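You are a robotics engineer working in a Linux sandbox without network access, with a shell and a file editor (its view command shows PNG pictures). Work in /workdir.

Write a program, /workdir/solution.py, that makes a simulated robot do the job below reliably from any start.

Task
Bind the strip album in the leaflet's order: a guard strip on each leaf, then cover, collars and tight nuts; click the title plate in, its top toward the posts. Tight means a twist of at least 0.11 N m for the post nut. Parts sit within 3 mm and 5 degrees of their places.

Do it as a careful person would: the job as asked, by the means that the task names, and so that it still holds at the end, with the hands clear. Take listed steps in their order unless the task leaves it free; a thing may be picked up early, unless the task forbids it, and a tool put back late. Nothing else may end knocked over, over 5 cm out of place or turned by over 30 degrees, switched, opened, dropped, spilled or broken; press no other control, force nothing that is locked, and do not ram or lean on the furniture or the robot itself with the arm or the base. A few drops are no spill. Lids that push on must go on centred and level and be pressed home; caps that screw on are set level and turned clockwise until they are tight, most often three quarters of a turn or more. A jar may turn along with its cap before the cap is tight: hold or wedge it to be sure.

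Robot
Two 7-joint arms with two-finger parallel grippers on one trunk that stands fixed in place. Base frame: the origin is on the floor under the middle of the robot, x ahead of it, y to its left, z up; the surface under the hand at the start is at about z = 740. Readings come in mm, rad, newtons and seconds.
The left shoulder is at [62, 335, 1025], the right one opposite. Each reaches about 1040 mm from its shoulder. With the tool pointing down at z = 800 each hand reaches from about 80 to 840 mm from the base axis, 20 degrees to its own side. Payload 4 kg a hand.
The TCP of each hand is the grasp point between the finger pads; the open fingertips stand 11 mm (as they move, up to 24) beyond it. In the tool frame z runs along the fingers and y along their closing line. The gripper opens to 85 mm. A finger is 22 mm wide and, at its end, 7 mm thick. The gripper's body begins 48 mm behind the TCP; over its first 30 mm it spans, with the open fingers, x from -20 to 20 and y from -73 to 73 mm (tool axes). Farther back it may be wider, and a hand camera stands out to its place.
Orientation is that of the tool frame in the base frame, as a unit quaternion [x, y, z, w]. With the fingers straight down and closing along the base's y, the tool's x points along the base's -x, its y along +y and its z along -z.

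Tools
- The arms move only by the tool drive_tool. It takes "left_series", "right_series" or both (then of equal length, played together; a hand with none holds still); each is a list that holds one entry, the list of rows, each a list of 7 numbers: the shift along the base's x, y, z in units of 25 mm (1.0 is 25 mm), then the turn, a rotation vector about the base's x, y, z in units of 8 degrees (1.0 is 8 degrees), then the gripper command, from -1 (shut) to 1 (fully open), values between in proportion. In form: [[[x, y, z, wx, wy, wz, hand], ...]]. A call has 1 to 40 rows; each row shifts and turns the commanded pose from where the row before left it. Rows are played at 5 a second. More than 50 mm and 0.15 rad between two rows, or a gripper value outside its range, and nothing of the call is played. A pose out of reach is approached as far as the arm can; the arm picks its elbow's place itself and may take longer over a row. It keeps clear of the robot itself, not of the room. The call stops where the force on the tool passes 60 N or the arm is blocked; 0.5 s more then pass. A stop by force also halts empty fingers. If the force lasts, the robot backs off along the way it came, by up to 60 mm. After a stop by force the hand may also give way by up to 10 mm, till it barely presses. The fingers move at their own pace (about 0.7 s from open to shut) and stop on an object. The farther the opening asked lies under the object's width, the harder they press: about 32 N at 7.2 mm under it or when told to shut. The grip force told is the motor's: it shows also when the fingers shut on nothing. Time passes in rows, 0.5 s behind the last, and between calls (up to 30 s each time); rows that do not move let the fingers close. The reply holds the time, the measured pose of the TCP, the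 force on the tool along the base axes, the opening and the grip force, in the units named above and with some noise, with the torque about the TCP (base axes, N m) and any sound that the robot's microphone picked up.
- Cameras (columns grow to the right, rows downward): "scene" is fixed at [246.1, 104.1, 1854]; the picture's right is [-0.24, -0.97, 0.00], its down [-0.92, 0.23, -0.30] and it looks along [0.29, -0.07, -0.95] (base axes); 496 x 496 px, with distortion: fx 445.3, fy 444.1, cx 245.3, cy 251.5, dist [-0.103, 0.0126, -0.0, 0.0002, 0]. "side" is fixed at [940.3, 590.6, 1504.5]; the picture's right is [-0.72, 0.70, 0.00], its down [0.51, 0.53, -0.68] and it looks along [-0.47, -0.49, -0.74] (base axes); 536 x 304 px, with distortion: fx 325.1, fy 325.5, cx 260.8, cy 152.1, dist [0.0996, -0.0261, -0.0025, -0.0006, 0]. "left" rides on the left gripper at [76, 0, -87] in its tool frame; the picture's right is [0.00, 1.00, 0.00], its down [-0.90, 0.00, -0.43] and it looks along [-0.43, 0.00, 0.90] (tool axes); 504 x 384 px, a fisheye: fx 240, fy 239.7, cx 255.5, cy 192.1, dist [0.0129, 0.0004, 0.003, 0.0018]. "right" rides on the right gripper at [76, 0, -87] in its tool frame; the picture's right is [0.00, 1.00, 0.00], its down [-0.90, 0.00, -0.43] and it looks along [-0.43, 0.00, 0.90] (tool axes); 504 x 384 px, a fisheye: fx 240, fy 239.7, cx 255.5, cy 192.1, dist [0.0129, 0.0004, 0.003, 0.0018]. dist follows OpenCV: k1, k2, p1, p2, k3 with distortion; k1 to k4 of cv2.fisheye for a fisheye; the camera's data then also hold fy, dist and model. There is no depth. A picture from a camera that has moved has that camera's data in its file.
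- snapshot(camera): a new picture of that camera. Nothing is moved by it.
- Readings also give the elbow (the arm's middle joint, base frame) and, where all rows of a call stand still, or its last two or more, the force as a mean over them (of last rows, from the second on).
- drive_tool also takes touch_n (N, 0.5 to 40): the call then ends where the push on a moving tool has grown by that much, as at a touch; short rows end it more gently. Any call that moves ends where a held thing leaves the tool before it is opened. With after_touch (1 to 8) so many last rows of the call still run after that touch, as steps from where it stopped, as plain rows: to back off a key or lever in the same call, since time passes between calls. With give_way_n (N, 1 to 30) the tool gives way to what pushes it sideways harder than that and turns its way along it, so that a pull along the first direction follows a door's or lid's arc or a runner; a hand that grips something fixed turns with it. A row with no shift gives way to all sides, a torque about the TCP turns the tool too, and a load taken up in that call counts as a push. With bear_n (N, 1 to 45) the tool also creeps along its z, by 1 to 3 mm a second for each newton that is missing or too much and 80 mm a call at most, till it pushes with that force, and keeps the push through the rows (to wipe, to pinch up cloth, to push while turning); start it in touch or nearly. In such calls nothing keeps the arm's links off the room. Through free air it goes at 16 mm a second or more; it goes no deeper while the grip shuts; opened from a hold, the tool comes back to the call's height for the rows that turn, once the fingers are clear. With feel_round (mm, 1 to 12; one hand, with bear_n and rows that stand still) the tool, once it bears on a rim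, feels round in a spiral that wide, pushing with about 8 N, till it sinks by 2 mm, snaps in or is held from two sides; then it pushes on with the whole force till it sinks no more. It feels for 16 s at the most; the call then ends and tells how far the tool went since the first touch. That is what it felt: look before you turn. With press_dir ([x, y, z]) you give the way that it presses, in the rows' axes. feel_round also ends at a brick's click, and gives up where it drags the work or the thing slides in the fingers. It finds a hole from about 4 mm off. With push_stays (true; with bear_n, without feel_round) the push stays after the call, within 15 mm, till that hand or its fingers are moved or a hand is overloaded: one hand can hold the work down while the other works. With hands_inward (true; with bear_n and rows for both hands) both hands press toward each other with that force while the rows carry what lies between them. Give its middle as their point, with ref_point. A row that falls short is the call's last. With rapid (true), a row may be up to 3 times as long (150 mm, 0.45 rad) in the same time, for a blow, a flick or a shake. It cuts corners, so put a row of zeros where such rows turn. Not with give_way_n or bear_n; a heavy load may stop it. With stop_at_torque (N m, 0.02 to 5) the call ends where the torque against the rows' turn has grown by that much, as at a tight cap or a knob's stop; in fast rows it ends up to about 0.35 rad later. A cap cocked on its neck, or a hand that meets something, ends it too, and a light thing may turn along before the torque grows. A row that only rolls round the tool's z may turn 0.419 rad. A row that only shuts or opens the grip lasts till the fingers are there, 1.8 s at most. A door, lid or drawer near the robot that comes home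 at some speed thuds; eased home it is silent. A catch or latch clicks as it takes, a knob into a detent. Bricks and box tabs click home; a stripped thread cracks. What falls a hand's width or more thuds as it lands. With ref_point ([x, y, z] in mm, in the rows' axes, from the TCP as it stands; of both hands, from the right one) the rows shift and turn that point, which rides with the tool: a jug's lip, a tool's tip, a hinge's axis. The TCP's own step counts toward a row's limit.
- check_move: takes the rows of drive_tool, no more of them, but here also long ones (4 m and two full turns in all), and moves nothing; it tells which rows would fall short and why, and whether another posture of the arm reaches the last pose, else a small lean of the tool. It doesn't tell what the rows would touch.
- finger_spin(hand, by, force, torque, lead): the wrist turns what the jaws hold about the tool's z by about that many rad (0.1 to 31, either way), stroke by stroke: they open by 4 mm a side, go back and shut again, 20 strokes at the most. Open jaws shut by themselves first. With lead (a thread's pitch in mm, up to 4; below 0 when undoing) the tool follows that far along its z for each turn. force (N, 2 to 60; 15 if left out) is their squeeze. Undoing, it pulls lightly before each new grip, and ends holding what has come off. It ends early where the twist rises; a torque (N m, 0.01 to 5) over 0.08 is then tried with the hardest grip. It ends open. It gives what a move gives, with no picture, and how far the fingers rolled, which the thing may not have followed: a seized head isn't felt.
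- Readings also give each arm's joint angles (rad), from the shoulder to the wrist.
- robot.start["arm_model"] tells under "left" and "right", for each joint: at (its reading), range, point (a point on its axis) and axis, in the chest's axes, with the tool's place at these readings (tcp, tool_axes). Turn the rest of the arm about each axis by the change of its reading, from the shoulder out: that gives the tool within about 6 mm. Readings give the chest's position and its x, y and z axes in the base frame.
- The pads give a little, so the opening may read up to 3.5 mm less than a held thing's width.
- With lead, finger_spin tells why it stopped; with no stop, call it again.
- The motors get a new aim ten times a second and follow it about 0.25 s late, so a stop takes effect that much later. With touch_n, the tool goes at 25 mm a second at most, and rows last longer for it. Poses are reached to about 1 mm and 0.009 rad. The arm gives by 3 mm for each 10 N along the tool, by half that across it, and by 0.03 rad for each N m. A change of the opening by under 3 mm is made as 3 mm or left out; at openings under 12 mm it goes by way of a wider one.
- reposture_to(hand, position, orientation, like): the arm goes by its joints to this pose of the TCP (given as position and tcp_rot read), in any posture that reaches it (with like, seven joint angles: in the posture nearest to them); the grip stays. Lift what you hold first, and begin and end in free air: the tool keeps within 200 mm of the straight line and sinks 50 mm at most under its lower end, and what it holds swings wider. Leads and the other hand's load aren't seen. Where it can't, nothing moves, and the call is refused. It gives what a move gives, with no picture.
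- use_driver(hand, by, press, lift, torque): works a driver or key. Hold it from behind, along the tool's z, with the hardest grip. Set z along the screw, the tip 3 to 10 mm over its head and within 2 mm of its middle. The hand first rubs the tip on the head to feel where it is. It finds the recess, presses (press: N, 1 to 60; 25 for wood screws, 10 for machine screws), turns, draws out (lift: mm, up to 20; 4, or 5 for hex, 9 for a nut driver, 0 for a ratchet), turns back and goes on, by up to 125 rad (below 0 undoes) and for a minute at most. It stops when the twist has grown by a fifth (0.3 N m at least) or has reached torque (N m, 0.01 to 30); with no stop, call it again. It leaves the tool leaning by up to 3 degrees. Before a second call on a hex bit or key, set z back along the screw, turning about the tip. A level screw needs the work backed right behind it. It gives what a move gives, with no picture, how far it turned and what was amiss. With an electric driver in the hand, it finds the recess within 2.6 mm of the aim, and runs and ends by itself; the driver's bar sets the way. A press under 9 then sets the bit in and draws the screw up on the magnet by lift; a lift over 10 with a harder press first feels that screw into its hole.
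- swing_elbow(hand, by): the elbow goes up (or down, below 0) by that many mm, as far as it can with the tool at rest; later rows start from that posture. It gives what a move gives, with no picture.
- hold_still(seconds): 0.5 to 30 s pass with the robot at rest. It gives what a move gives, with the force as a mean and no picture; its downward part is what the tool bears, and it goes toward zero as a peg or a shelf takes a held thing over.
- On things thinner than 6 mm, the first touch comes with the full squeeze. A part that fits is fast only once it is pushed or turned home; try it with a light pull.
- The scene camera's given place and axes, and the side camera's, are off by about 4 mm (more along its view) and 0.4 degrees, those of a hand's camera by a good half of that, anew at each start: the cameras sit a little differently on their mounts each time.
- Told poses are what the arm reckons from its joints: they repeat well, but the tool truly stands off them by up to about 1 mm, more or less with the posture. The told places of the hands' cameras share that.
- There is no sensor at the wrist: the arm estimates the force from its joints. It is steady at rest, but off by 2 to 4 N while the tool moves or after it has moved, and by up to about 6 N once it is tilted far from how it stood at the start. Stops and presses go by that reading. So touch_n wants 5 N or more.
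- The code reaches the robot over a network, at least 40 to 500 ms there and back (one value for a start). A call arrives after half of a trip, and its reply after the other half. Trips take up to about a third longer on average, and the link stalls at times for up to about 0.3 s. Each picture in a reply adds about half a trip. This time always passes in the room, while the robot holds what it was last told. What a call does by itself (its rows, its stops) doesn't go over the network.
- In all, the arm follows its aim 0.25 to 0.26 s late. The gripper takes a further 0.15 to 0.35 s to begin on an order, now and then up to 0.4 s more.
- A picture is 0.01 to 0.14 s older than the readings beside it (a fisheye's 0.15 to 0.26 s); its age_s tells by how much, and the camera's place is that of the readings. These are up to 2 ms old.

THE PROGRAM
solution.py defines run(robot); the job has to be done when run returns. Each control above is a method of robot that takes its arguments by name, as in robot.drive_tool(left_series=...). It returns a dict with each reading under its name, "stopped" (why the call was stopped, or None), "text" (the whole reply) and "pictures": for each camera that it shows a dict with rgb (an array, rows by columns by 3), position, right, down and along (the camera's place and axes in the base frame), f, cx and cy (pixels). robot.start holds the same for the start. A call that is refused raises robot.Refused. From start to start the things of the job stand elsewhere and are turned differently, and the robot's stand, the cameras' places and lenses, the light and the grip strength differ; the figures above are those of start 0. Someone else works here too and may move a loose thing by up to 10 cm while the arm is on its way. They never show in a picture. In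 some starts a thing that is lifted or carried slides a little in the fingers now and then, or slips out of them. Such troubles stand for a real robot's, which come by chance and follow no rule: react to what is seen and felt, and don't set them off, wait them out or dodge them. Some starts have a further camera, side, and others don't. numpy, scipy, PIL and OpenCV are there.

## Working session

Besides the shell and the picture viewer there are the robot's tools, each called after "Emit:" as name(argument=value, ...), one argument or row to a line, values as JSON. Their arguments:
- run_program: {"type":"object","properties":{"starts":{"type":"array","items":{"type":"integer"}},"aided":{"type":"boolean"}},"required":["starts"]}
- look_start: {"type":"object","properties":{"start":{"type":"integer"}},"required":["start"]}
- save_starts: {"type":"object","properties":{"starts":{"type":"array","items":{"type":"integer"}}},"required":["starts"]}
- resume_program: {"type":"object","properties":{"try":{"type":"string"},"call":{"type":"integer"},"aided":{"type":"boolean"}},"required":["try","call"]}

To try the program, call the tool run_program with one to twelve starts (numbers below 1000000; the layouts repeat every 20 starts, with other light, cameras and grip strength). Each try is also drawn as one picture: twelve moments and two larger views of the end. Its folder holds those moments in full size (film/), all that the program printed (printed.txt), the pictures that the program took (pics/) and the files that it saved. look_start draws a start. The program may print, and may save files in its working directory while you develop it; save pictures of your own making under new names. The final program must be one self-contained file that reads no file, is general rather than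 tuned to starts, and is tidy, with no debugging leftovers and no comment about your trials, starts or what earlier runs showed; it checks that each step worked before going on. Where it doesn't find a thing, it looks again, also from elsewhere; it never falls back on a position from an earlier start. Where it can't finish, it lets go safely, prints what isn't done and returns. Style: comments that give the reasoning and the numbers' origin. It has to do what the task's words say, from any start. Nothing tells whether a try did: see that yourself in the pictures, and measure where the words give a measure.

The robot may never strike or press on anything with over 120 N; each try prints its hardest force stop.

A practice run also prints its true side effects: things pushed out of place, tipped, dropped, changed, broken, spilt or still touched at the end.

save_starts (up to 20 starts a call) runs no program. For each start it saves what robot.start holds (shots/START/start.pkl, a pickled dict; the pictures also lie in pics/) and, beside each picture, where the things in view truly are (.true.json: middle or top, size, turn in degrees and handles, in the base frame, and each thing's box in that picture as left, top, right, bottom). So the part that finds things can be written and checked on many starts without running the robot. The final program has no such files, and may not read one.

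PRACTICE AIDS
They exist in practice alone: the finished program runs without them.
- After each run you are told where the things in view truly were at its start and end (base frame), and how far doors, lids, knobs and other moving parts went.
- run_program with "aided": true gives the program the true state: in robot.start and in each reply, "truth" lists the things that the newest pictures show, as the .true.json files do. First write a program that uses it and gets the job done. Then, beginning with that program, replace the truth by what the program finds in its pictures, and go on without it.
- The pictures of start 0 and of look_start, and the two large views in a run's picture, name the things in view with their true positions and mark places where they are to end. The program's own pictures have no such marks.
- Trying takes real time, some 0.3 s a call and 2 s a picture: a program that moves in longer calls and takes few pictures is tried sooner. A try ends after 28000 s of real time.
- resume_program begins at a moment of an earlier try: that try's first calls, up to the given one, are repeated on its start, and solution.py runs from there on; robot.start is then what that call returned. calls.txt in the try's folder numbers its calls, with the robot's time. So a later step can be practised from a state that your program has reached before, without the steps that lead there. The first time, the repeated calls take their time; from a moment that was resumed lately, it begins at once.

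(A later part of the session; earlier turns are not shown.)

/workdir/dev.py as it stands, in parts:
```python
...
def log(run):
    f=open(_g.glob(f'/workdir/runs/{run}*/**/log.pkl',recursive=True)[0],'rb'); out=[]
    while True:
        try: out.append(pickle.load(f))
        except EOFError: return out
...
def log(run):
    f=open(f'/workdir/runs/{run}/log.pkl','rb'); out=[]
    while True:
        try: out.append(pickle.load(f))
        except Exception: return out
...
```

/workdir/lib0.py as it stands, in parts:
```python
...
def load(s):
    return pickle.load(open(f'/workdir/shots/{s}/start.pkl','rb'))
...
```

Emit:
run_program(
  starts=[171,148,116,175,176,146,112,172,151,152,155,109],
  aided=true,
)

```text
start 171: the program ran to its end; ended at 42 s after 18 calls; force stops 0; side effects: none; picture: runs/020_start171/film.png
truly, at the start (base frame, mm): album back board middle [403.0, 18.0, 773.0], turned 92.0 degrees; yellow album leaf middle [616.0, -152.0, 753.0], turned -90.0 degrees; guard strip middle [466.0, 400.0, 752.0], turned -94.0 degrees; blue album leaf middle [440.0, 229.0, 753.0], turned -93.0 degrees; guard strip middle [511.0, 397.0, 752.0], turned -94.0 degrees; red album leaf middle [529.0, -152.0, 753.0], turned -90.0 degrees; guard strip middle [556.0, 394.0, 752.0], turned -94.0 degrees; green album leaf middle [614.0, 220.0, 753.0], turned -93.0 degrees; guard strip middle [601.0, 391.0, 752.0], turned -94.0 degrees; orange album leaf middle [442.0, -153.0, 753.0], turned -90.0 degrees; guard strip middle [646.0, 388.0, 752.0], turned -94.0 degrees; purple album leaf middle [527.0, 224.0, 753.0], turned -93.0 degrees; guard strip middle [691.0, 385.0, 752.0], turned -94.0 degrees; album cover middle [466.0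, -360.0, 753.0], turned -104.0 degrees; post collar middle [537.0, 90.0, 743.0], turned 97.0 degrees; post collar middle [615.0, 80.0, 743.0], turned -99.0 degrees
truly, at the end (base frame, mm): album back board middle [403.0, 18.0, 773.0], turned 92.0 degrees; yellow album leaf middle [616.0, -152.0, 753.0], turned -90.0 degrees; guard strip middle [466.0, 400.0, 752.0], turned -94.0 degrees; blue album leaf middle [440.0, 229.0, 753.0], turned -93.0 degrees; guard strip middle [511.0, 397.0, 752.0], turned -94.0 degrees; red album leaf middle [529.0, -152.0, 753.0], turned -90.0 degrees; guard strip middle [556.0, 394.0, 752.0], turned -94.0 degrees; green album leaf middle [614.0, 220.0, 753.0], turned -93.0 degrees; guard strip middle [601.0, 391.0, 752.0], turned -94.0 degrees; orange album leaf middle [442.0, -153.0, 753.0], turned -90.0 degrees; guard strip middle [646.0, 388.0, 752.0], turned -94.0 degrees; purple album leaf middle [527.0, 224.0, 753.0], turned -93.0 degrees; guard strip middle [691.0, 385.0, 752.0], turned -94.0 degrees; album cover middle [466.0, -360.0, 753.0], turned -104.0 degrees; post collar middle [537.0, 90.0, 743.0], turned 97.0 degrees; post collar middle [615.0, 80.0, 743.0], turned -99.0 degrees

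start 148: the program ran to its end; ended at 41 s after 17 calls; force stops 0; side effects: none; picture: runs/020_start148/film.png
truly, at the start (base frame, mm): album back board middle [566.0, 11.0, 773.0], turned -19.0 degrees; yellow album leaf middle [600.0, -134.0, 753.0], turned -79.0 degrees; guard strip middle [421.0, 395.0, 752.0], turned -82.0 degrees; blue album leaf middle [495.0, 198.0, 753.0], turned -93.0 degrees; guard strip middle [466.0, 401.0, 752.0], turned -82.0 degrees; red album leaf middle [514.0, -151.0, 753.0], turned -79.0 degrees; guard strip middle [510.0, 407.0, 752.0], turned -82.0 degrees; green album leaf middle [669.0, 190.0, 753.0], turned -93.0 degrees; guard strip middle [555.0, 414.0, 752.0], turned -82.0 degrees; orange album leaf middle [429.0, -168.0, 753.0], turned -79.0 degrees; guard strip middle [600.0, 420.0, 752.0], turned -82.0 degrees; purple album leaf middle [582.0, 194.0, 753.0], turned -93.0 degrees; guard strip middle [644.0, 426.0, 752.0], turned -82.0 degrees; album cover middle [772.0, -294.0, 753.0], turned -99.0 degrees; post collar middle [582.0, 100.0, 743.0], turned 121.0 degrees; post collar middle [415.0, 4.0, 743.0], turned -52.0 degrees
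truly, at the end (base frame, mm): album back board middle [566.0, 11.0, 773.0], turned -19.0 degrees; yellow album leaf middle [600.0, -134.0, 753.0], turned -79.0 degrees; guard strip middle [421.0, 395.0, 752.0], turned -82.0 degrees; blue album leaf middle [495.0, 198.0, 753.0], turned -93.0 degrees; guard strip middle [466.0, 401.0, 752.0], turned -82.0 degrees; red album leaf middle [514.0, -151.0, 753.0], turned -79.0 degrees; guard strip middle [510.0, 407.0, 752.0], turned -82.0 degrees; green album leaf middle [669.0, 190.0, 753.0], turned -93.0 degrees; guard strip middle [555.0, 414.0, 752.0], turned -82.0 degrees; orange album leaf middle [429.0, -168.0, 753.0], turned -79.0 degrees; guard strip middle [600.0, 420.0, 752.0], turned -82.0 degrees; purple album leaf middle [582.0, 194.0, 753.0], turned -93.0 degrees; guard strip middle [644.0, 426.0, 752.0], turned -82.0 degrees; album cover middle [772.0, -294.0, 753.0], turned -99.0 degrees; post collar middle [582.0, 100.0, 743.0], turned 121.0 degrees; post collar middle [415.0, 4.0, 743.0], turned -52.0 degrees

start 116: the program ran to its end; ended at 40 s after 17 calls; force stops 0; side effects: none; picture: runs/020_start116/film.png
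truly, at the start (base frame, mm): album back board middle [578.0, -69.0, 773.0], turned -97.0 degrees; yellow album leaf middle [675.0, -266.0, 753.0], turned -99.0 degrees; guard strip middle [437.0, 287.0, 752.0], turned -87.0 degrees; blue album leaf middle [464.0, 100.0, 753.0], turned -90.0 degrees; guard strip middle [481.0, 289.0, 752.0], turned -87.0 degrees; red album leaf middle [589.0, -253.0, 753.0], turned -99.0 degrees; guard strip middle [526.0, 291.0, 752.0], turned -87.0 degrees; green album leaf middle [638.0, 99.0, 753.0], turned -90.0 degrees; guard strip middle [571.0, 294.0, 752.0], turned -87.0 degrees; orange album leaf middle [503.0, -240.0, 753.0], turned -99.0 degrees; guard strip middle [616.0, 296.0, 752.0], turned -87.0 degrees; purple album leaf middle [551.0, 100.0, 753.0], turned -90.0 degrees; guard strip middle [661.0, 298.0, 752.0], turned -87.0 degrees; album cover middle [614.0, -459.0, 753.0], turned -102.0 degrees; post collar middle [504.0, -110.0, 743.0], turned 1.0 degrees; post collar middle [420.0, -163.0, 743.0], turned -19.0 degrees
truly, at the end (base frame, mm): album back board middle [578.0, -69.0, 773.0], turned -97.0 degrees; yellow album leaf middle [675.0, -266.0, 753.0], turned -99.0 degrees; guard strip middle [437.0, 287.0, 752.0], turned -87.0 degrees; blue album leaf middle [464.0, 100.0, 753.0], turned -90.0 degrees; guard strip middle [481.0, 289.0, 752.0], turned -87.0 degrees; red album leaf middle [589.0, -253.0, 753.0], turned -99.0 degrees; guard strip middle [526.0, 291.0, 752.0], turned -87.0 degrees; green album leaf middle [638.0, 99.0, 753.0], turned -90.0 degrees; guard strip middle [571.0, 294.0, 752.0], turned -87.0 degrees; orange album leaf middle [503.0, -240.0, 753.0], turned -99.0 degrees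; guard strip middle [616.0, 296.0, 752.0], turned -87.0 degrees; purple album leaf middle [551.0, 100.0, 753.0], turned -90.0 degrees; guard strip middle [661.0, 298.0, 752.0], turned -87.0 degrees; album cover middle [614.0, -459.0, 753.0], turned -102.0 degrees; post collar middle [504.0, -110.0, 743.0], turned 1.0 degrees; post collar middle [420.0, -163.0, 743.0], turned -19.0 degrees

start 175: the program ran to its end; ended at 39 s after 17 calls; force stops 0; side effects: none; picture: runs/020_start175/film.png
truly, at the start (base frame, mm): album back board middle [622.0, 49.0, 773.0], turned -88.0 degrees; yellow album leaf middle [710.0, -134.0, 753.0], turned -87.0 degrees; guard strip middle [612.0, 412.0, 752.0], turned -95.0 degrees; blue album leaf middle [513.0, 209.0, 753.0], turned -84.0 degrees; guard strip middle [657.0, 408.0, 752.0], turned -95.0 degrees; red album leaf middle [623.0, -138.0, 753.0], turned -87.0 degrees; guard strip middle [701.0, 404.0, 752.0], turned -95.0 degrees; green album leaf middle [686.0, 228.0, 753.0], turned -84.0 degrees; guard strip middle [746.0, 399.0, 752.0], turned -95.0 degrees; orange album leaf middle [536.0, -143.0, 753.0], turned -87.0 degrees; guard strip middle [791.0, 395.0, 752.0], turned -95.0 degrees; purple album leaf middle [599.0, 218.0, 753.0], turned -84.0 degrees; guard strip middle [836.0, 391.0, 752.0], turned -95.0 degrees; album cover middle [581.0, -344.0, 753.0], turned -58.0 degrees; post collar middle [451.0, -254.0, 743.0], turned -130.0 degrees; post collar middle [729.0, -7.0, 743.0], turned -159.0 degrees
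truly, at the end (base frame, mm): album back board middle [622.0, 49.0, 773.0], turned -88.0 degrees; yellow album leaf middle [710.0, -134.0, 753.0], turned -87.0 degrees; guard strip middle [612.0, 412.0, 752.0], turned -95.0 degrees; blue album leaf middle [513.0, 209.0, 753.0], turned -84.0 degrees; guard strip middle [657.0, 408.0, 752.0], turned -95.0 degrees; red album leaf middle [623.0, -138.0, 753.0], turned -87.0 degrees; guard strip middle [701.0, 404.0, 752.0], turned -95.0 degrees; green album leaf middle [686.0, 228.0, 753.0], turned -84.0 degrees; guard strip middle [746.0, 399.0, 752.0], turned -95.0 degrees; orange album leaf middle [536.0, -143.0, 753.0], turned -87.0 degrees; guard strip middle [791.0, 395.0, 752.0], turned -95.0 degrees; purple album leaf middle [599.0, 218.0, 753.0], turned -84.0 degrees; guard strip middle [836.0, 391.0, 752.0], turned -95.0 degrees; album cover middle [581.0, -344.0, 753.0], turned -58.0 degrees; post collar middle [451.0, -254.0, 743.0], turned -130.0 degrees; post collar middle [729.0, -7.0, 743.0], turned -159.0 degrees

start 176: the program ran to its end; ended at 40 s after 18 calls; force stops 0; side effects: none; picture: runs/020_start176/film.png
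truly, at the start (base frame, mm): album back board middle [578.0, -69.0, 773.0], turned -97.0 degrees; yellow album leaf middle [675.0, -265.0, 753.0], turned -99.0 degrees; guard strip middle [436.0, 287.0, 752.0], turned -87.0 degrees; blue album leaf middle [464.0, 101.0, 753.0], turned -90.0 degrees; guard strip middle [481.0, 289.0, 752.0], turned -87.0 degrees; red album leaf middle [589.0, -253.0, 753.0], turned -99.0 degrees; guard strip middle [526.0, 291.0, 752.0], turned -87.0 degrees; green album leaf middle [638.0, 100.0, 753.0], turned -90.0 degrees; guard strip middle [571.0, 294.0, 752.0], turned -87.0 degrees; orange album leaf middle [503.0, -240.0, 753.0], turned -99.0 degrees; guard strip middle [616.0, 296.0, 752.0], turned -87.0 degrees; purple album leaf middle [551.0, 100.0, 753.0], turned -90.0 degrees; guard strip middle [661.0, 298.0, 752.0], turned -87.0 degrees; album cover middle [614.0, -459.0, 753.0], turned -102.0 degrees; post collar middle [504.0, -110.0, 743.0], turned 1.0 degrees; post collar middle [420.0, -163.0, 743.0], turned -19.0 degrees
truly, at the end (base frame, mm): album back board middle [578.0, -69.0, 773.0], turned -97.0 degrees; yellow album leaf middle [675.0, -265.0, 753.0], turned -99.0 degrees; guard strip middle [436.0, 287.0, 752.0], turned -87.0 degrees; blue album leaf middle [464.0, 101.0, 753.0], turned -90.0 degrees; guard strip middle [481.0, 289.0, 752.0], turned -87.0 degrees; red album leaf middle [589.0, -253.0, 753.0], turned -99.0 degrees; guard strip middle [526.0, 291.0, 752.0], turned -87.0 degrees; green album leaf middle [638.0, 100.0, 753.0], turned -90.0 degrees; guard strip middle [571.0, 294.0, 752.0], turned -87.0 degrees; orange album leaf middle [503.0, -240.0, 753.0], turned -99.0 degrees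; guard strip middle [616.0, 296.0, 752.0], turned -87.0 degrees; purple album leaf middle [551.0, 100.0, 753.0], turned -90.0 degrees; guard strip middle [661.0, 298.0, 752.0], turned -87.0 degrees; album cover middle [614.0, -459.0, 753.0], turned -102.0 degrees; post collar middle [504.0, -110.0, 743.0], turned 1.0 degrees; post collar middle [420.0, -163.0, 743.0], turned -19.0 degrees

start 146: the program ran to its end; ended at 43 s after 16 calls; force stops 0; side effects: none; picture: runs/020_start146/film.png
truly, at the start (base frame, mm): album back board middle [603.0, 26.0, 773.0], turned 77.0 degrees; yellow album leaf middle [645.0, -158.0, 753.0], turned -89.0 degrees; guard strip middle [509.0, 420.0, 752.0], turned -100.0 degrees; blue album leaf middle [501.0, 201.0, 753.0], turned -91.0 degrees; guard strip middle [553.0, 412.0, 752.0], turned -100.0 degrees; red album leaf middle [558.0, -159.0, 753.0], turned -89.0 degrees; guard strip middle [597.0, 404.0, 752.0], turned -100.0 degrees; green album leaf middle [675.0, 198.0, 753.0], turned -91.0 degrees; guard strip middle [642.0, 397.0, 752.0], turned -100.0 degrees; orange album leaf middle [471.0, -161.0, 753.0], turned -89.0 degrees; guard strip middle [686.0, 389.0, 752.0], turned -100.0 degrees; purple album leaf middle [588.0, 200.0, 753.0], turned -91.0 degrees; guard strip middle [730.0, 381.0, 752.0], turned -100.0 degrees; album cover middle [743.0, -349.0, 753.0], turned -117.0 degrees; post collar middle [585.0, -261.0, 743.0], turned -155.0 degrees; post collar middle [435.0, 202.0, 743.0], turned -135.0 degrees
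truly, at the end (base frame, mm): album back board middle [603.0, 26.0, 773.0], turned 77.0 degrees; yellow album leaf middle [645.0, -158.0, 753.0], turned -89.0 degrees; guard strip middle [509.0, 420.0, 752.0], turned -100.0 degrees; blue album leaf middle [501.0, 201.0, 753.0], turned -91.0 degrees; guard strip middle [553.0, 412.0, 752.0], turned -100.0 degrees; red album leaf middle [558.0, -159.0, 753.0], turned -89.0 degrees; guard strip middle [597.0, 404.0, 752.0], turned -100.0 degrees; green album leaf middle [675.0, 198.0, 753.0], turned -91.0 degrees; guard strip middle [642.0, 397.0, 752.0], turned -100.0 degrees; orange album leaf middle [471.0, -161.0, 753.0], turned -89.0 degrees; guard strip middle [686.0, 389.0, 752.0], turned -100.0 degrees; purple album leaf middle [588.0, 200.0, 753.0], turned -91.0 degrees; guard strip middle [730.0, 381.0, 752.0], turned -100.0 degrees; album cover middle [743.0, -349.0, 753.0], turned -117.0 degrees; post collar middle [585.0, -261.0, 743.0], turned -155.0 degrees; post collar middle [435.0, 202.0, 743.0], turned -135.0 degrees

start 112: the program ran to its end; ended at 43 s after 17 calls; force stops 0; side effects: none; picture: runs/020_start112/film.png
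truly, at the start (base frame, mm): album back board middle [697.0, -24.0, 773.0], turned -71.0 degrees; yellow album leaf middle [690.0, -203.0, 753.0], turned -86.0 degrees; guard strip middle [554.0, 379.0, 752.0], turned -104.0 degrees; blue album leaf middle [543.0, 165.0, 753.0], turned -90.0 degrees; guard strip middle [598.0, 368.0, 752.0], turned -104.0 degrees; red album leaf middle [603.0, -208.0, 753.0], turned -86.0 degrees; guard strip middle [641.0, 357.0, 752.0], turned -104.0 degrees; green album leaf middle [717.0, 165.0, 753.0], turned -90.0 degrees; guard strip middle [685.0, 347.0, 752.0], turned -104.0 degrees; orange album leaf middle [516.0, -214.0, 753.0], turned -86.0 degrees; guard strip middle [729.0, 336.0, 752.0], turned -104.0 degrees; purple album leaf middle [630.0, 165.0, 753.0], turned -90.0 degrees; guard strip middle [772.0, 325.0, 752.0], turned -104.0 degrees; album cover middle [788.0, -379.0, 753.0], turned -81.0 degrees; post collar middle [783.0, 164.0, 743.0], turned -177.0 degrees; post collar middle [467.0, 61.0, 743.0], turned -139.0 degrees
truly, at the end (base frame, mm): album back board middle [697.0, -24.0, 773.0], turned -71.0 degrees; yellow album leaf middle [690.0, -203.0, 753.0], turned -86.0 degrees; guard strip middle [554.0, 379.0, 752.0], turned -104.0 degrees; blue album leaf middle [543.0, 165.0, 753.0], turned -90.0 degrees; guard strip middle [598.0, 368.0, 752.0], turned -104.0 degrees; red album leaf middle [603.0, -208.0, 753.0], turned -86.0 degrees; guard strip middle [641.0, 357.0, 752.0], turned -104.0 degrees; green album leaf middle [717.0, 165.0, 753.0], turned -90.0 degrees; guard strip middle [685.0, 347.0, 752.0], turned -104.0 degrees; orange album leaf middle [516.0, -214.0, 753.0], turned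 -86.0 degrees; guard strip middle [729.0, 336.0, 752.0], turned -104.0 degrees; purple album leaf middle [630.0, 165.0, 753.0], turned -90.0 degrees; guard strip middle [772.0, 325.0, 752.0], turned -104.0 degrees; album cover middle [788.0, -379.0, 753.0], turned -81.0 degrees; post collar middle [783.0, 164.0, 743.0], turned -177.0 degrees; post collar middle [467.0, 61.0, 743.0], turned -139.0 degrees

start 172: the program ran to its end; ended at 42 s after 17 calls; force stops 0; side effects: none; picture: runs/020_start172/film.png
truly, at the start (base frame, mm): album back board middle [697.0, -25.0, 773.0], turned -72.0 degrees; yellow album leaf middle [690.0, -203.0, 753.0], turned -86.0 degrees; guard strip middle [554.0, 379.0, 752.0], turned -104.0 degrees; blue album leaf middle [543.0, 165.0, 753.0], turned -90.0 degrees; guard strip middle [598.0, 368.0, 752.0], turned -104.0 degrees; red album leaf middle [603.0, -209.0, 753.0], turned -86.0 degrees; guard strip middle [641.0, 357.0, 752.0], turned -104.0 degrees; green album leaf middle [717.0, 165.0, 753.0], turned -90.0 degrees; guard strip middle [685.0, 346.0, 752.0], turned -104.0 degrees; orange album leaf middle [516.0, -214.0, 753.0], turned -86.0 degrees; guard strip middle [729.0, 335.0, 752.0], turned -104.0 degrees; purple album leaf middle [630.0, 165.0, 753.0], turned -90.0 degrees; guard strip middle [772.0, 325.0, 752.0], turned -104.0 degrees; album cover middle [788.0, -379.0, 753.0], turned -81.0 degrees; post collar middle [783.0, 164.0, 743.0], turned -177.0 degrees; post collar middle [467.0, 61.0, 743.0], turned -139.0 degrees
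truly, at the end (base frame, mm): album back board middle [697.0, -25.0, 773.0], turned -72.0 degrees; yellow album leaf middle [690.0, -203.0, 753.0], turned -86.0 degrees; guard strip middle [554.0, 379.0, 752.0], turned -104.0 degrees; blue album leaf middle [543.0, 165.0, 753.0], turned -90.0 degrees; guard strip middle [598.0, 368.0, 752.0], turned -104.0 degrees; red album leaf middle [603.0, -209.0, 753.0], turned -86.0 degrees; guard strip middle [641.0, 357.0, 752.0], turned -104.0 degrees; green album leaf middle [717.0, 165.0, 753.0], turned -90.0 degrees; guard strip middle [685.0, 346.0, 752.0], turned -104.0 degrees; orange album leaf middle [516.0, -214.0, 753.0], turned -86.0 degrees; guard strip middle [729.0, 335.0, 752.0], turned -104.0 degrees; purple album leaf middle [630.0, 165.0, 753.0], turned -90.0 degrees; guard strip middle [772.0, 325.0, 752.0], turned -104.0 degrees; album cover middle [788.0, -379.0, 753.0], turned -81.0 degrees; post collar middle [783.0, 164.0, 743.0], turned -177.0 degrees; post collar middle [467.0, 61.0, 743.0], turned -139.0 degrees

start 151: the program crashed; ended at 32 s after 10 calls; force stops 0; side effects: none; picture: runs/020_start151/film.png
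truly, at the start (base frame, mm): album back board middle [403.0, 18.0, 773.0], turned 92.0 degrees; yellow album leaf middle [616.0, -152.0, 753.0], turned -90.0 degrees; guard strip middle [466.0, 400.0, 752.0], turned -94.0 degrees; blue album leaf middle [440.0, 229.0, 753.0], turned -93.0 degrees; guard strip middle [511.0, 397.0, 752.0], turned -94.0 degrees; red album leaf middle [529.0, -152.0, 753.0], turned -90.0 degrees; guard strip middle [556.0, 394.0, 752.0], turned -94.0 degrees; green album leaf middle [613.0, 220.0, 753.0], turned -93.0 degrees; guard strip middle [601.0, 391.0, 752.0], turned -94.0 degrees; orange album leaf middle [442.0, -153.0, 753.0], turned -90.0 degrees; guard strip middle [646.0, 388.0, 752.0], turned -94.0 degrees; purple album leaf middle [527.0, 225.0, 753.0], turned -93.0 degrees; guard strip middle [690.0, 385.0, 752.0], turned -94.0 degrees; album cover middle [466.0, -360.0, 753.0], turned -104.0 degrees; post collar middle [537.0, 90.0, 743.0], turned 97.0 degrees; post collar middle [615.0, 80.0, 743.0], turned -99.0 degrees
truly, at the end (base frame, mm): album back board middle [403.0, 18.0, 773.0], turned 92.0 degrees; yellow album leaf middle [616.0, -152.0, 753.0], turned -90.0 degrees; guard strip middle [466.0, 400.0, 752.0], turned -94.0 degrees; blue album leaf middle [440.0, 229.0, 753.0], turned -93.0 degrees; guard strip middle [511.0, 397.0, 752.0], turned -94.0 degrees; red album leaf middle [529.0, -152.0, 753.0], turned -90.0 degrees; guard strip middle [556.0, 394.0, 752.0], turned -94.0 degrees; green album leaf middle [613.0, 220.0, 753.0], turned -93.0 degrees; guard strip middle [601.0, 391.0, 752.0], turned -94.0 degrees; orange album leaf middle [442.0, -153.0, 753.0], turned -90.0 degrees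; guard strip middle [646.0, 388.0, 752.0], turned -94.0 degrees; purple album leaf middle [527.0, 225.0, 753.0], turned -93.0 degrees; guard strip middle [690.0, 385.0, 752.0], turned -94.0 degrees; album cover middle [466.0, -360.0, 753.0], turned -104.0 degrees; post collar middle [537.0, 90.0, 743.0], turned 97.0 degrees; post collar middle [615.0, 80.0, 743.0], turned -99.0 degrees
Traceback (most recent call last):
  File "solution.py", line 1575, in run
    b.travel(arm, pose(500, y * arm.side, 1000, -90 * arm.side), gap=85); arm.look()
    ~~~~~~~~^^^^^^^^^^^^^^^^^^^^^^^^^^^^^^^^^^^^^^^^^^^^^^^^^^^^^^^^^^^^
  File "solution.py", line 908, in travel
    self._cross(arm, target)
    ~~~~~~~~~~~^^^^^^^^^^^^^
  File "solution.py", line 892, in _cross
    arm.go(*way, target, step=30 if arm.load else 45)
    ~~~~~~^^^^^^^^^^^^^^^^^^^^^^^^^^^^^^^^^^^^^^^^^^^
  File "solution.py", line 757, in go
    raise Trouble(f"the {self.name} arm fell short")
<run_path>.Trouble: the left arm fell short

start 152: the program ran to its end; ended at 40 s after 17 calls; force stops 0; side effects: none; picture: runs/020_start152/film.png
truly, at the start (base frame, mm): album back board middle [697.0, -25.0, 773.0], turned -72.0 degrees; yellow album leaf middle [690.0, -203.0, 753.0], turned -86.0 degrees; guard strip middle [554.0, 379.0, 752.0], turned -104.0 degrees; blue album leaf middle [543.0, 165.0, 753.0], turned -90.0 degrees; guard strip middle [598.0, 368.0, 752.0], turned -104.0 degrees; red album leaf middle [603.0, -209.0, 753.0], turned -86.0 degrees; guard strip middle [641.0, 357.0, 752.0], turned -104.0 degrees; green album leaf middle [717.0, 165.0, 753.0], turned -90.0 degrees; guard strip middle [685.0, 346.0, 752.0], turned -104.0 degrees; orange album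 leaf middle [516.0, -214.0, 753.0], turned -86.0 degrees; guard strip middle [729.0, 335.0, 752.0], turned -104.0 degrees; purple album leaf middle [630.0, 165.0, 753.0], turned -90.0 degrees; guard strip middle [772.0, 325.0, 752.0], turned -104.0 degrees; album cover middle [788.0, -379.0, 753.0], turned -81.0 degrees; post collar middle [783.0, 164.0, 743.0], turned -177.0 degrees; post collar middle [467.0, 61.0, 743.0], turned -139.0 degrees
truly, at the end (base frame, mm): album back board middle [697.0, -25.0, 773.0], turned -72.0 degrees; yellow album leaf middle [690.0, -203.0, 753.0], turned -86.0 degrees; guard strip middle [554.0, 379.0, 752.0], turned -104.0 degrees; blue album leaf middle [543.0, 165.0, 753.0], turned -90.0 degrees; guard strip middle [598.0, 368.0, 752.0], turned -104.0 degrees; red album leaf middle [603.0, -209.0, 753.0], turned -86.0 degrees; guard strip middle [641.0, 357.0, 752.0], turned -104.0 degrees; green album leaf middle [717.0, 165.0, 753.0], turned -90.0 degrees; guard strip middle [685.0, 346.0, 752.0], turned -104.0 degrees; orange album leaf middle [516.0, -214.0, 753.0], turned -86.0 degrees; guard strip middle [729.0, 335.0, 752.0], turned -104.0 degrees; purple album leaf middle [630.0, 165.0, 753.0], turned -90.0 degrees; guard strip middle [772.0, 325.0, 752.0], turned -104.0 degrees; album cover middle [788.0, -379.0, 753.0], turned -81.0 degrees; post collar middle [783.0, 164.0, 743.0], turned -177.0 degrees; post collar middle [467.0, 61.0, 743.0], turned -139.0 degrees

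start 155: the program ran to its end; ended at 44 s after 17 calls; force stops 0; side effects: none; picture: runs/020_start155/film.png
truly, at the start (base frame, mm): album back board middle [622.0, 49.0, 773.0], turned -88.0 degrees; yellow album leaf middle [710.0, -134.0, 753.0], turned -87.0 degrees; guard strip middle [612.0, 412.0, 752.0], turned -95.0 degrees; blue album leaf middle [513.0, 209.0, 753.0], turned -84.0 degrees; guard strip middle [657.0, 408.0, 752.0], turned -95.0 degrees; red album leaf middle [623.0, -138.0, 753.0], turned -87.0 degrees; guard strip middle [701.0, 404.0, 752.0], turned -95.0 degrees; green album leaf middle [686.0, 228.0, 753.0], turned -84.0 degrees; guard strip middle [746.0, 399.0, 752.0], turned -95.0 degrees; orange album leaf middle [536.0, -143.0, 753.0], turned -87.0 degrees; guard strip middle [791.0, 395.0, 752.0], turned -95.0 degrees; purple album leaf middle [599.0, 218.0, 753.0], turned -84.0 degrees; guard strip middle [836.0, 391.0, 752.0], turned -95.0 degrees; album cover middle [581.0, -344.0, 753.0], turned -58.0 degrees; post collar middle [451.0, -254.0, 743.0], turned -130.0 degrees; post collar middle [729.0, -7.0, 743.0], turned -159.0 degrees
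truly, at the end (base frame, mm): album back board middle [622.0, 49.0, 773.0], turned -88.0 degrees; yellow album leaf middle [710.0, -134.0, 753.0], turned -87.0 degrees; guard strip middle [612.0, 412.0, 752.0], turned -95.0 degrees; blue album leaf middle [513.0, 209.0, 753.0], turned -84.0 degrees; guard strip middle [657.0, 408.0, 752.0], turned -95.0 degrees; red album leaf middle [623.0, -138.0, 753.0], turned -87.0 degrees; guard strip middle [701.0, 404.0, 752.0], turned -95.0 degrees; green album leaf middle [686.0, 228.0, 753.0], turned -84.0 degrees; guard strip middle [746.0, 399.0, 752.0], turned -95.0 degrees; orange album leaf middle [536.0, -143.0, 753.0], turned -87.0 degrees; guard strip middle [791.0, 395.0, 752.0], turned -95.0 degrees; purple album leaf middle [599.0, 218.0, 753.0], turned -84.0 degrees; guard strip middle [836.0, 391.0, 752.0], turned -95.0 degrees; album cover middle [581.0, -344.0, 753.0], turned -58.0 degrees; post collar middle [451.0, -254.0, 743.0], turned -130.0 degrees; post collar middle [729.0, -7.0, 743.0], turned -159.0 degrees

start 109: the program ran to its end; ended at 41 s after 16 calls; force stops 0; side effects: none; picture: runs/020_start109/film.png
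truly, at the start (base frame, mm): album back board middle [466.0, 61.0, 773.0], turned -94.0 degrees; yellow album leaf middle [566.0, -108.0, 753.0], turned -86.0 degrees; guard strip middle [323.0, 468.0, 752.0], turned -90.0 degrees; blue album leaf middle [417.0, 263.0, 753.0], turned -93.0 degrees; guard strip middle [368.0, 468.0, 752.0], turned -90.0 degrees; red album leaf middle [479.0, -114.0, 753.0], turned -86.0 degrees; guard strip middle [413.0, 468.0, 752.0], turned -90.0 degrees; green album leaf middle [591.0, 255.0, 753.0], turned -93.0 degrees; guard strip middle [458.0, 469.0, 752.0], turned -90.0 degrees; orange album leaf middle [393.0, -120.0, 753.0], turned -86.0 degrees; guard strip middle [503.0, 469.0, 752.0], turned -90.0 degrees; purple album leaf middle [504.0, 259.0, 753.0], turned -93.0 degrees; guard strip middle [548.0, 469.0, 752.0], turned -90.0 degrees; album cover middle [546.0, -299.0, 753.0], turned -104.0 degrees; post collar middle [325.0, 153.0, 743.0], turned 120.0 degrees; post collar middle [355.0, 34.0, 743.0], turned 171.0 degrees
truly, at the end (base frame, mm): album back board middle [466.0, 61.0, 773.0], turned -94.0 degrees; yellow album leaf middle [566.0, -108.0, 753.0], turned -86.0 degrees; guard strip middle [323.0, 468.0, 752.0], turned -90.0 degrees; blue album leaf middle [417.0, 263.0, 753.0], turned -93.0 degrees; guard strip middle [368.0, 468.0, 752.0], turned -90.0 degrees; red album leaf middle [479.0, -114.0, 753.0], turned -86.0 degrees; guard strip middle [413.0, 468.0, 752.0], turned -90.0 degrees; green album leaf middle [591.0, 255.0, 753.0], turned -93.0 degrees; guard strip middle [458.0, 469.0, 752.0], turned -90.0 degrees; orange album leaf middle [393.0, -120.0, 753.0], turned -86.0 degrees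; guard strip middle [503.0, 469.0, 752.0], turned -90.0 degrees; purple album leaf middle [504.0, 259.0, 753.0], turned -93.0 degrees; guard strip middle [548.0, 469.0, 752.0], turned -90.0 degrees; album cover middle [546.0, -299.0, 753.0], turned -104.0 degrees; post collar middle [325.0, 153.0, 743.0], turned 120.0 degrees; post collar middle [355.0, 34.0, 743.0], turned 171.0 degrees
```

```bash
cd /workdir; cat runs/020_start151/dev.txt; python - <<'E'
from dev import *
L=log('020_start151')
for i,(n,k,r) in enumerate(L):
    if 'left_position' in r: print(i,n,list(k),[len(v[0]) for v in k.values() if isinstance(v,list)],r['clock'],r['left_position'],r['left_joint angles'],r['left_elbow'],r.get('stopped'),[l for l in r.get('text','').split('\n') if not l.startswith(('left','right','chest','clock','truth'))][:3])
print(L[0][2]['arm_model']['left'])
E
grep -h astray runs/020*/dev.txt | sort -k5 | head -30
```

```text
9 31s   astray left [-7.3 -2.1 -0.2  0.2 -0.2 -1.5]
10 32s   astray left [-7.8 -0.9 -0.1  0.1 -0.2 -1. ]
0 start [] [] 0.0 [430.7, 331.4, 1076.5] [2.136, -0.731, 1.314, 1.628, 0.709, 1.696, 2.344] [217.0, 557.9, 1341.9] None []
1 drive_tool ['left_series'] [28] 6.3 [299.6, 520.0, 950.0] [1.395, -0.23, 1.95, 2.101, 0.258, 0.969, 0.417] [58.2, 421.1, 1436.0] None []
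2 drive_tool ['right_series'] [39] 15.0 [299.7, 520.0, 950.0] [1.395, -0.23, 1.948, 2.101, 0.258, 0.969, 0.417] [58.2, 421.1, 1436.0] None []
4 drive_tool ['right_series'] [10] 18.4 [299.5, 520.2, 949.9] [1.393, -0.23, 1.948, 2.101, 0.258, 0.967, 0.419] [58.2, 421.1, 1436.0] None []
6 drive_tool ['right_series'] [9] 21.5 [299.5, 520.1, 949.9] [1.395, -0.23, 1.948, 2.101, 0.258, 0.969, 0.419] [58.2, 421.1, 1436.0] None []
8 drive_tool ['right_series'] [17] 26.2 [299.5, 520.2, 949.9] [1.393, -0.23, 1.948, 2.101, 0.258, 0.969, 0.419] [58.2, 421.1, 1436.0] None []
9 drive_tool ['left_series'] [17] 31.2 [497.9, 47.3, 999.8] [3.061, -0.99, 1.576, 1.311, 1.005, 1.703, -2.815] [408.0, 346.0, 1260.8] None []
10 drive_tool ['left_series'] [2] 32.2 [499.1, 47.8, 999.9] [3.061, -0.988, 1.581, 1.307, 1.004, 1.702, -2.819] [408.0, 346.0, 1260.8] None []
{'at': [2.13681, -0.73077, 1.31476, 1.62874, 0.70913, 1.69611, 2.34398], 'range': [[-3.05433, 3.05433], [-2.19911, 2.19911], [-3.05433, 3.05433], [0.03491, 2.53073], [-3.05433, 3.05433], [-2.04204, 2.04204], [-3.05433, 3.05433]], 'point': [[60.0, 330.0, -128.4], [64.5, 327.1, 0.0], [145.2, 442.2, 156.6], [216.7, 557.7, 317.4], [357.4, 406.8, 347.7], [430.8, 331.6, 361.1], [430.8, 331.4, 193.6]], 'axis': [[0.0, 0.0, -1.0], [0.844, -0.5363, 0.0], [0.358, 0.5634, 0.7446], [0.6001, 0.4721, -0.6457], [0.6934, -0.7095, 0.1257], [0.7151, 0.699, 0.0003], [0.0007, -0.0003, -1.0]], 'slides': [False, False, False, False, False, False, False], 'tcp': [430.9, 331.4, 51.6], 'tool_axes': [[-1.0, -0.0009, -0.0007], [-0.0009, 1.0, -0.0003], [0.0007, -0.0003, -1.0]]}
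2 15s   astray right [ 0.2 -0.6  1.7  0.2 -0.2  0.3]
1 6s   astray left [ 0.6  1.4 -0.1  0.2  0.1  0.2]
2 15s   astray right [ 0.6 -1.2 -1.7 -0.1  0.1 -0. ]
10 29s   astray left [ 1.2  0.9  1.3 -0.1  0.1  0.3]
2 15s   astray right [ 1.2  1.3 -2.1  0.   0.3 -0. ]
2 15s   astray right [-1.1  0.7  1.9 -0.1  0.1 -0. ]
1 6s   astray left [-1.3 -0.9 -0.9  0.1 -0.1 -0. ]
10 31s   astray left [-1.4  0.5 -0.9 -0.  -0.2  0.1]
2 15s   astray right [-1.4  1.4 -1.8  0.2 -0.   0.2]
2 15s   astray right [-1.5 -0.8 -1.2 -0.1  0.1  0.2]
9 31s   astray left [-7.3 -2.1 -0.2  0.2 -0.2 -1.5]
10 32s   astray left [-7.8 -0.9 -0.1  0.1 -0.2 -1. ]
2 15s   astray right [0.9 0.7 1.3 0.1 0.1 0.2]
```

```bash
cd /workdir && python - <<'E'
from dev import *
for h in ('left','right'):
    J={s:load(s)[h+'_joint angles'] for s in sorted(map(int,os.listdir('shots')))}
    A=np.array(list(J.values())); print(h,np.percentile(A,[0,5,50,95,100],axis=0).round(2))
    for s,j in J.items():
        if j[1]<0.1 or j[5]<0: print('  ',s,j,load(s)[h+'_position'])
for run in sorted(os.listdir('runs')):
    if run[:3]!='014': continue
    L=log(run)
    for h,sg in (('left',1),('right',-1)):
        A=np.array([r[h+'_joint angles'] for n,k,r in L if h+'_position' in r]); P=np.array([r[h+'_position'] for n,k,r in L if h+'_position' in r])
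        park=A[np.linalg.norm(P-(300,520*sg,950),axis=1)<5]
        print(run[4:],h,A.min(0).round(1),A.max(0).round(1),'park',park[0].round(1),park[-1].round(1))
E
```

```text
left [[-0.96 -0.82 -1.65  1.2  -0.65  1.12 -2.86]
 [-0.83 -0.72 -1.41  1.31 -0.52  1.27 -2.78]
 [ 0.13  0.46  0.63  1.52 -0.1   1.42 -2.36]
 [ 2.06  0.69  1.32  1.63  0.73  1.67  2.77]
 [ 2.41  0.9   1.41  1.86  0.87  1.76  2.83]]
   19 [2.407, -0.77, 1.401, 1.478, 0.771, 1.758, 2.246] [469.8, 272.5, 1083.9]
   104 [2.054, -0.738, 1.374, 1.573, 0.728, 1.7, 2.508] [447.7, 383.7, 1075.9]
   111 [1.977, -0.709, 1.236, 1.669, 0.672, 1.71, 2.414] [404.4, 363.4, 1086.4]
   142 [2.328, -0.801, 1.396, 1.613, 0.789, 1.665, 2.232] [460.3, 289.1, 1047.1]
   143 [2.344, -0.822, 1.412, 1.639, 0.808, 1.639, 2.21] [462.6, 284.9, 1032.6]
   151 [2.136, -0.731, 1.314, 1.628, 0.709, 1.696, 2.344] [430.7, 331.4, 1076.5]
   163 [2.11, -0.717, 1.337, 1.662, 0.696, 1.651, 2.367] [428.6, 334.6, 1066.7]
right [[-0.35  0.26 -1.07  1.16 -0.04  1.18  2.28]
 [-0.23  0.29 -0.86  1.23 -0.    1.27  2.33]
 [ 0.31  0.4  -0.4   1.38  0.16  1.38  2.45]
 [ 0.81  0.62  0.01  1.55  0.43  1.49  2.5 ]
 [ 0.92  0.63  0.09  1.58  0.5   1.52  2.54]]
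start1 left [-1.   0.1 -1.2  0.8 -0.5  0.5 -2. ] [1.  1.1 0.6 2.1 0.5 1.4 2.6] park [-1.   0.1 -0.4  2.1  0.1  0.9  0.6] [-0.4  0.1  0.2  2.1 -0.   1.   0.7]
start1 right [-0.6  0.1 -0.9  0.7 -0.7  0.4 -2.1] [0.7 1.2 0.8 2.1 0.5 1.4 2.5] park [-0.4  0.1  0.3  2.1 -0.   1.   0.7] [-0.3  0.1  0.4  2.1 -0.1  0.9  0.7]
start10 left [-0.4  0.1 -1.1  1.3 -1.   0.1 -2.7] [1.3 1.  1.3 2.5 1.  1.4 2.7] park [-0.4  0.1  0.3  2.1 -0.   1.   0.7] [-0.4  0.1  0.3  2.1 -0.1  1.   0.7]
start10 right [ 0.1  0.1 -0.1  1.3 -1.1  0.2 -1.7] [1.3 0.9 1.4 2.5 0.1 1.5 2.3] park [ 0.1  0.1  0.9  2.1 -0.1  1.   0.9] [ 0.3  0.2  1.2  2.1 -0.2  1.   1. ]
start12 left [-1.1  0.1 -1.2  0.1 -0.7  0.7 -2.4] [1.2 1.4 1.2 2.1 0.4 1.7 2.6] park [-1.1  0.1 -0.4  2.1  0.1  1.   0.6] [ 0.1  0.2  0.9  2.1 -0.1  1.   0.9]
start12 right [-0.3  0.1 -0.6  0.4 -0.7  0.8 -1.9] [1.1 1.2 1.2 2.1 0.3 1.6 2.5] park [-0.2  0.1  0.5  2.1 -0.1  1.   0.8] [ 0.1  0.1  0.9  2.1 -0.1  1.   0.9]
start15 left [-1.1  0.1 -1.   0.  -1.   0.5 -2.4] [1.1 1.4 1.3 2.1 0.9 1.7 2.1] park [-0.   0.1  0.7  2.1 -0.1  1.   0.8] [-0.2  0.1  0.6  2.1 -0.1  1.   0.8]
start15 right [-0.8  0.1 -0.9  0.5 -0.9  0.5 -2.1] [1.1 1.3 1.  2.1 0.9 1.6 2.5] park [-0.3  0.1  0.4  2.1 -0.1  1.   0.7] [-0.8  0.1 -0.1  2.1  0.   0.9  0.6]
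start18 left [-0.8  0.1 -0.8  1.3 -0.6  0.6 -2. ] [1.3 1.  0.9 2.1 0.3 1.4 2.7] park [-0.8  0.1 -0.1  2.1  0.   0.9  0.7] [-0.1  0.1  0.6  2.1 -0.1  1.   0.8]
start18 right [-0.8  0.1 -0.9  1.  -0.6  0.4 -2.2] [1.  1.1 0.9 2.1 0.7 1.4 2.5] park [-0.4  0.1  0.3  2.1 -0.   1.   0.7] [-0.4  0.1  0.3  2.1 -0.   1.   0.7]
start2 left [-0.7  0.1 -0.9  0.6 -0.9  0.5 -2.8] [1.  1.2 1.  2.2 0.9 1.5 2.5] park [-0.3  0.1  0.4  2.1 -0.1  1.   0.7] [-0.7  0.1 -0.   2.1 -0.   1.   0.7]
start2 right [-1.3  0.1 -1.2  0.7 -1.2  0.5 -1.9] [1.2 1.2 1.4 2.1 1.  1.5 2.5] park [-0.2  0.1  0.5  2.1 -0.1  0.9  0.8] [-1.3  0.2 -0.8  2.1  0.2  1.   0.5]
start3 left [-0.9  0.1 -1.5  1.3 -0.9  0.2 -1.6] [1.3 0.9 1.2 2.5 0.8 1.6 2.6] park [-0.   0.1  0.7  2.1 -0.1  1.   0.8] [-0.6  0.1  0.   2.1 -0.   1.   0.7]
start3 right [-0.9  0.1 -1.2  1.2 -1.   0.1 -2.3] [1.3 1.1 1.2 2.5 1.  1.4 2.4] park [-0.   0.1  0.7  2.1 -0.1  1.   0.8] [-0.9  0.1 -0.3  2.1  0.   1.   0.6]
start4 left [-0.2  0.1 -1.1  1.  -1.   0.3 -2.6] [1.2 1.1 1.2 2.3 1.  1.5 2.5] park [-0.2  0.1  0.5  2.1 -0.1  1.   0.8] [ 0.1  0.1  0.9  2.1 -0.1  1.   0.8]
start4 right [-0.5  0.1 -1.2  1.1 -1.   0.4 -2. ] [1.2 1.2 1.2 2.2 1.  1.4 2.4] park [-0.2  0.1  0.6  2.1 -0.1  1.   0.8] [-0.5  0.1  0.2  2.1 -0.   1.   0.7]
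start5 left [-0.6  0.1 -1.2  1.3 -1.   0.2 -2.4] [1.3 1.  1.2 2.4 1.  1.5 2.4] park [-0.1  0.1  0.6  2.1 -0.1  0.9  0.8] [-0.3  0.1  0.4  2.1 -0.   0.9  0.7]
start5 right [-0.5  0.1 -1.1  1.2 -1.2  0.2 -1.9] [1.4 1.2 1.5 2.4 1.  1.4 2.5] park [-0.1  0.1  0.6  2.1 -0.1  1.   0.8] [-0.5  0.1  0.2  2.1 -0.   0.9  0.7]
start6 left [-0.2  0.1 -1.1  0.7 -1.   0.5 -2.5] [1.1 1.2 1.2 2.1 1.  1.5 2.3] park [-0.1  0.1  0.7  2.1 -0.1  1.   0.8] [-0.1  0.1  0.7  2.1 -0.1  1.   0.8]
start6 right [-0.3  0.1 -0.7  0.7 -0.9  0.8 -2.1] [1.1 1.3 1.  2.1 0.4 1.5 2.5] park [-0.3  0.1  0.4  2.1 -0.1  1.   0.7] [ 0.2  0.1  0.9  2.1 -0.1  1.   0.9]
start7 left [-0.4  0.1 -0.3  1.2 -0.7  0.3 -2.6] [1.1 0.9 0.9 2.3 0.2 1.4 2.2] park [-0.4  0.1  0.3  2.1 -0.   1.   0.7] [ 0.1  0.1  0.8  2.1 -0.1  1.   0.8]
start7 right [-0.2  0.1 -0.5  1.3 -0.7  0.2 -1.9] [1.2 0.9 1.  2.1 0.2 1.4 2.5] park [-0.2  0.1  0.5  2.1 -0.1  1.   0.8] [ 0.2  0.2  1.   2.1 -0.2  1.   0.9]
start8 left [-1.4  0.1 -1.6  0.4 -0.6  0.6 -2.1] [1.1 1.3 1.1 2.1 0.8 1.6 2.5] park [-1.4  0.2 -0.8  2.1  0.2  1.   0.5] [-0.1  0.1  0.6  2.1 -0.1  1.   0.8]
start8 right [-0.6  0.1 -1.   0.5 -1.   0.7 -2.4] [1.2 1.3 1.1 2.1 0.9 1.6 2.4] park [ 0.1  0.1  0.9  2.1 -0.1  1.   0.8] [-0.6  0.1  0.1  2.1 -0.   0.9  0.7]
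```

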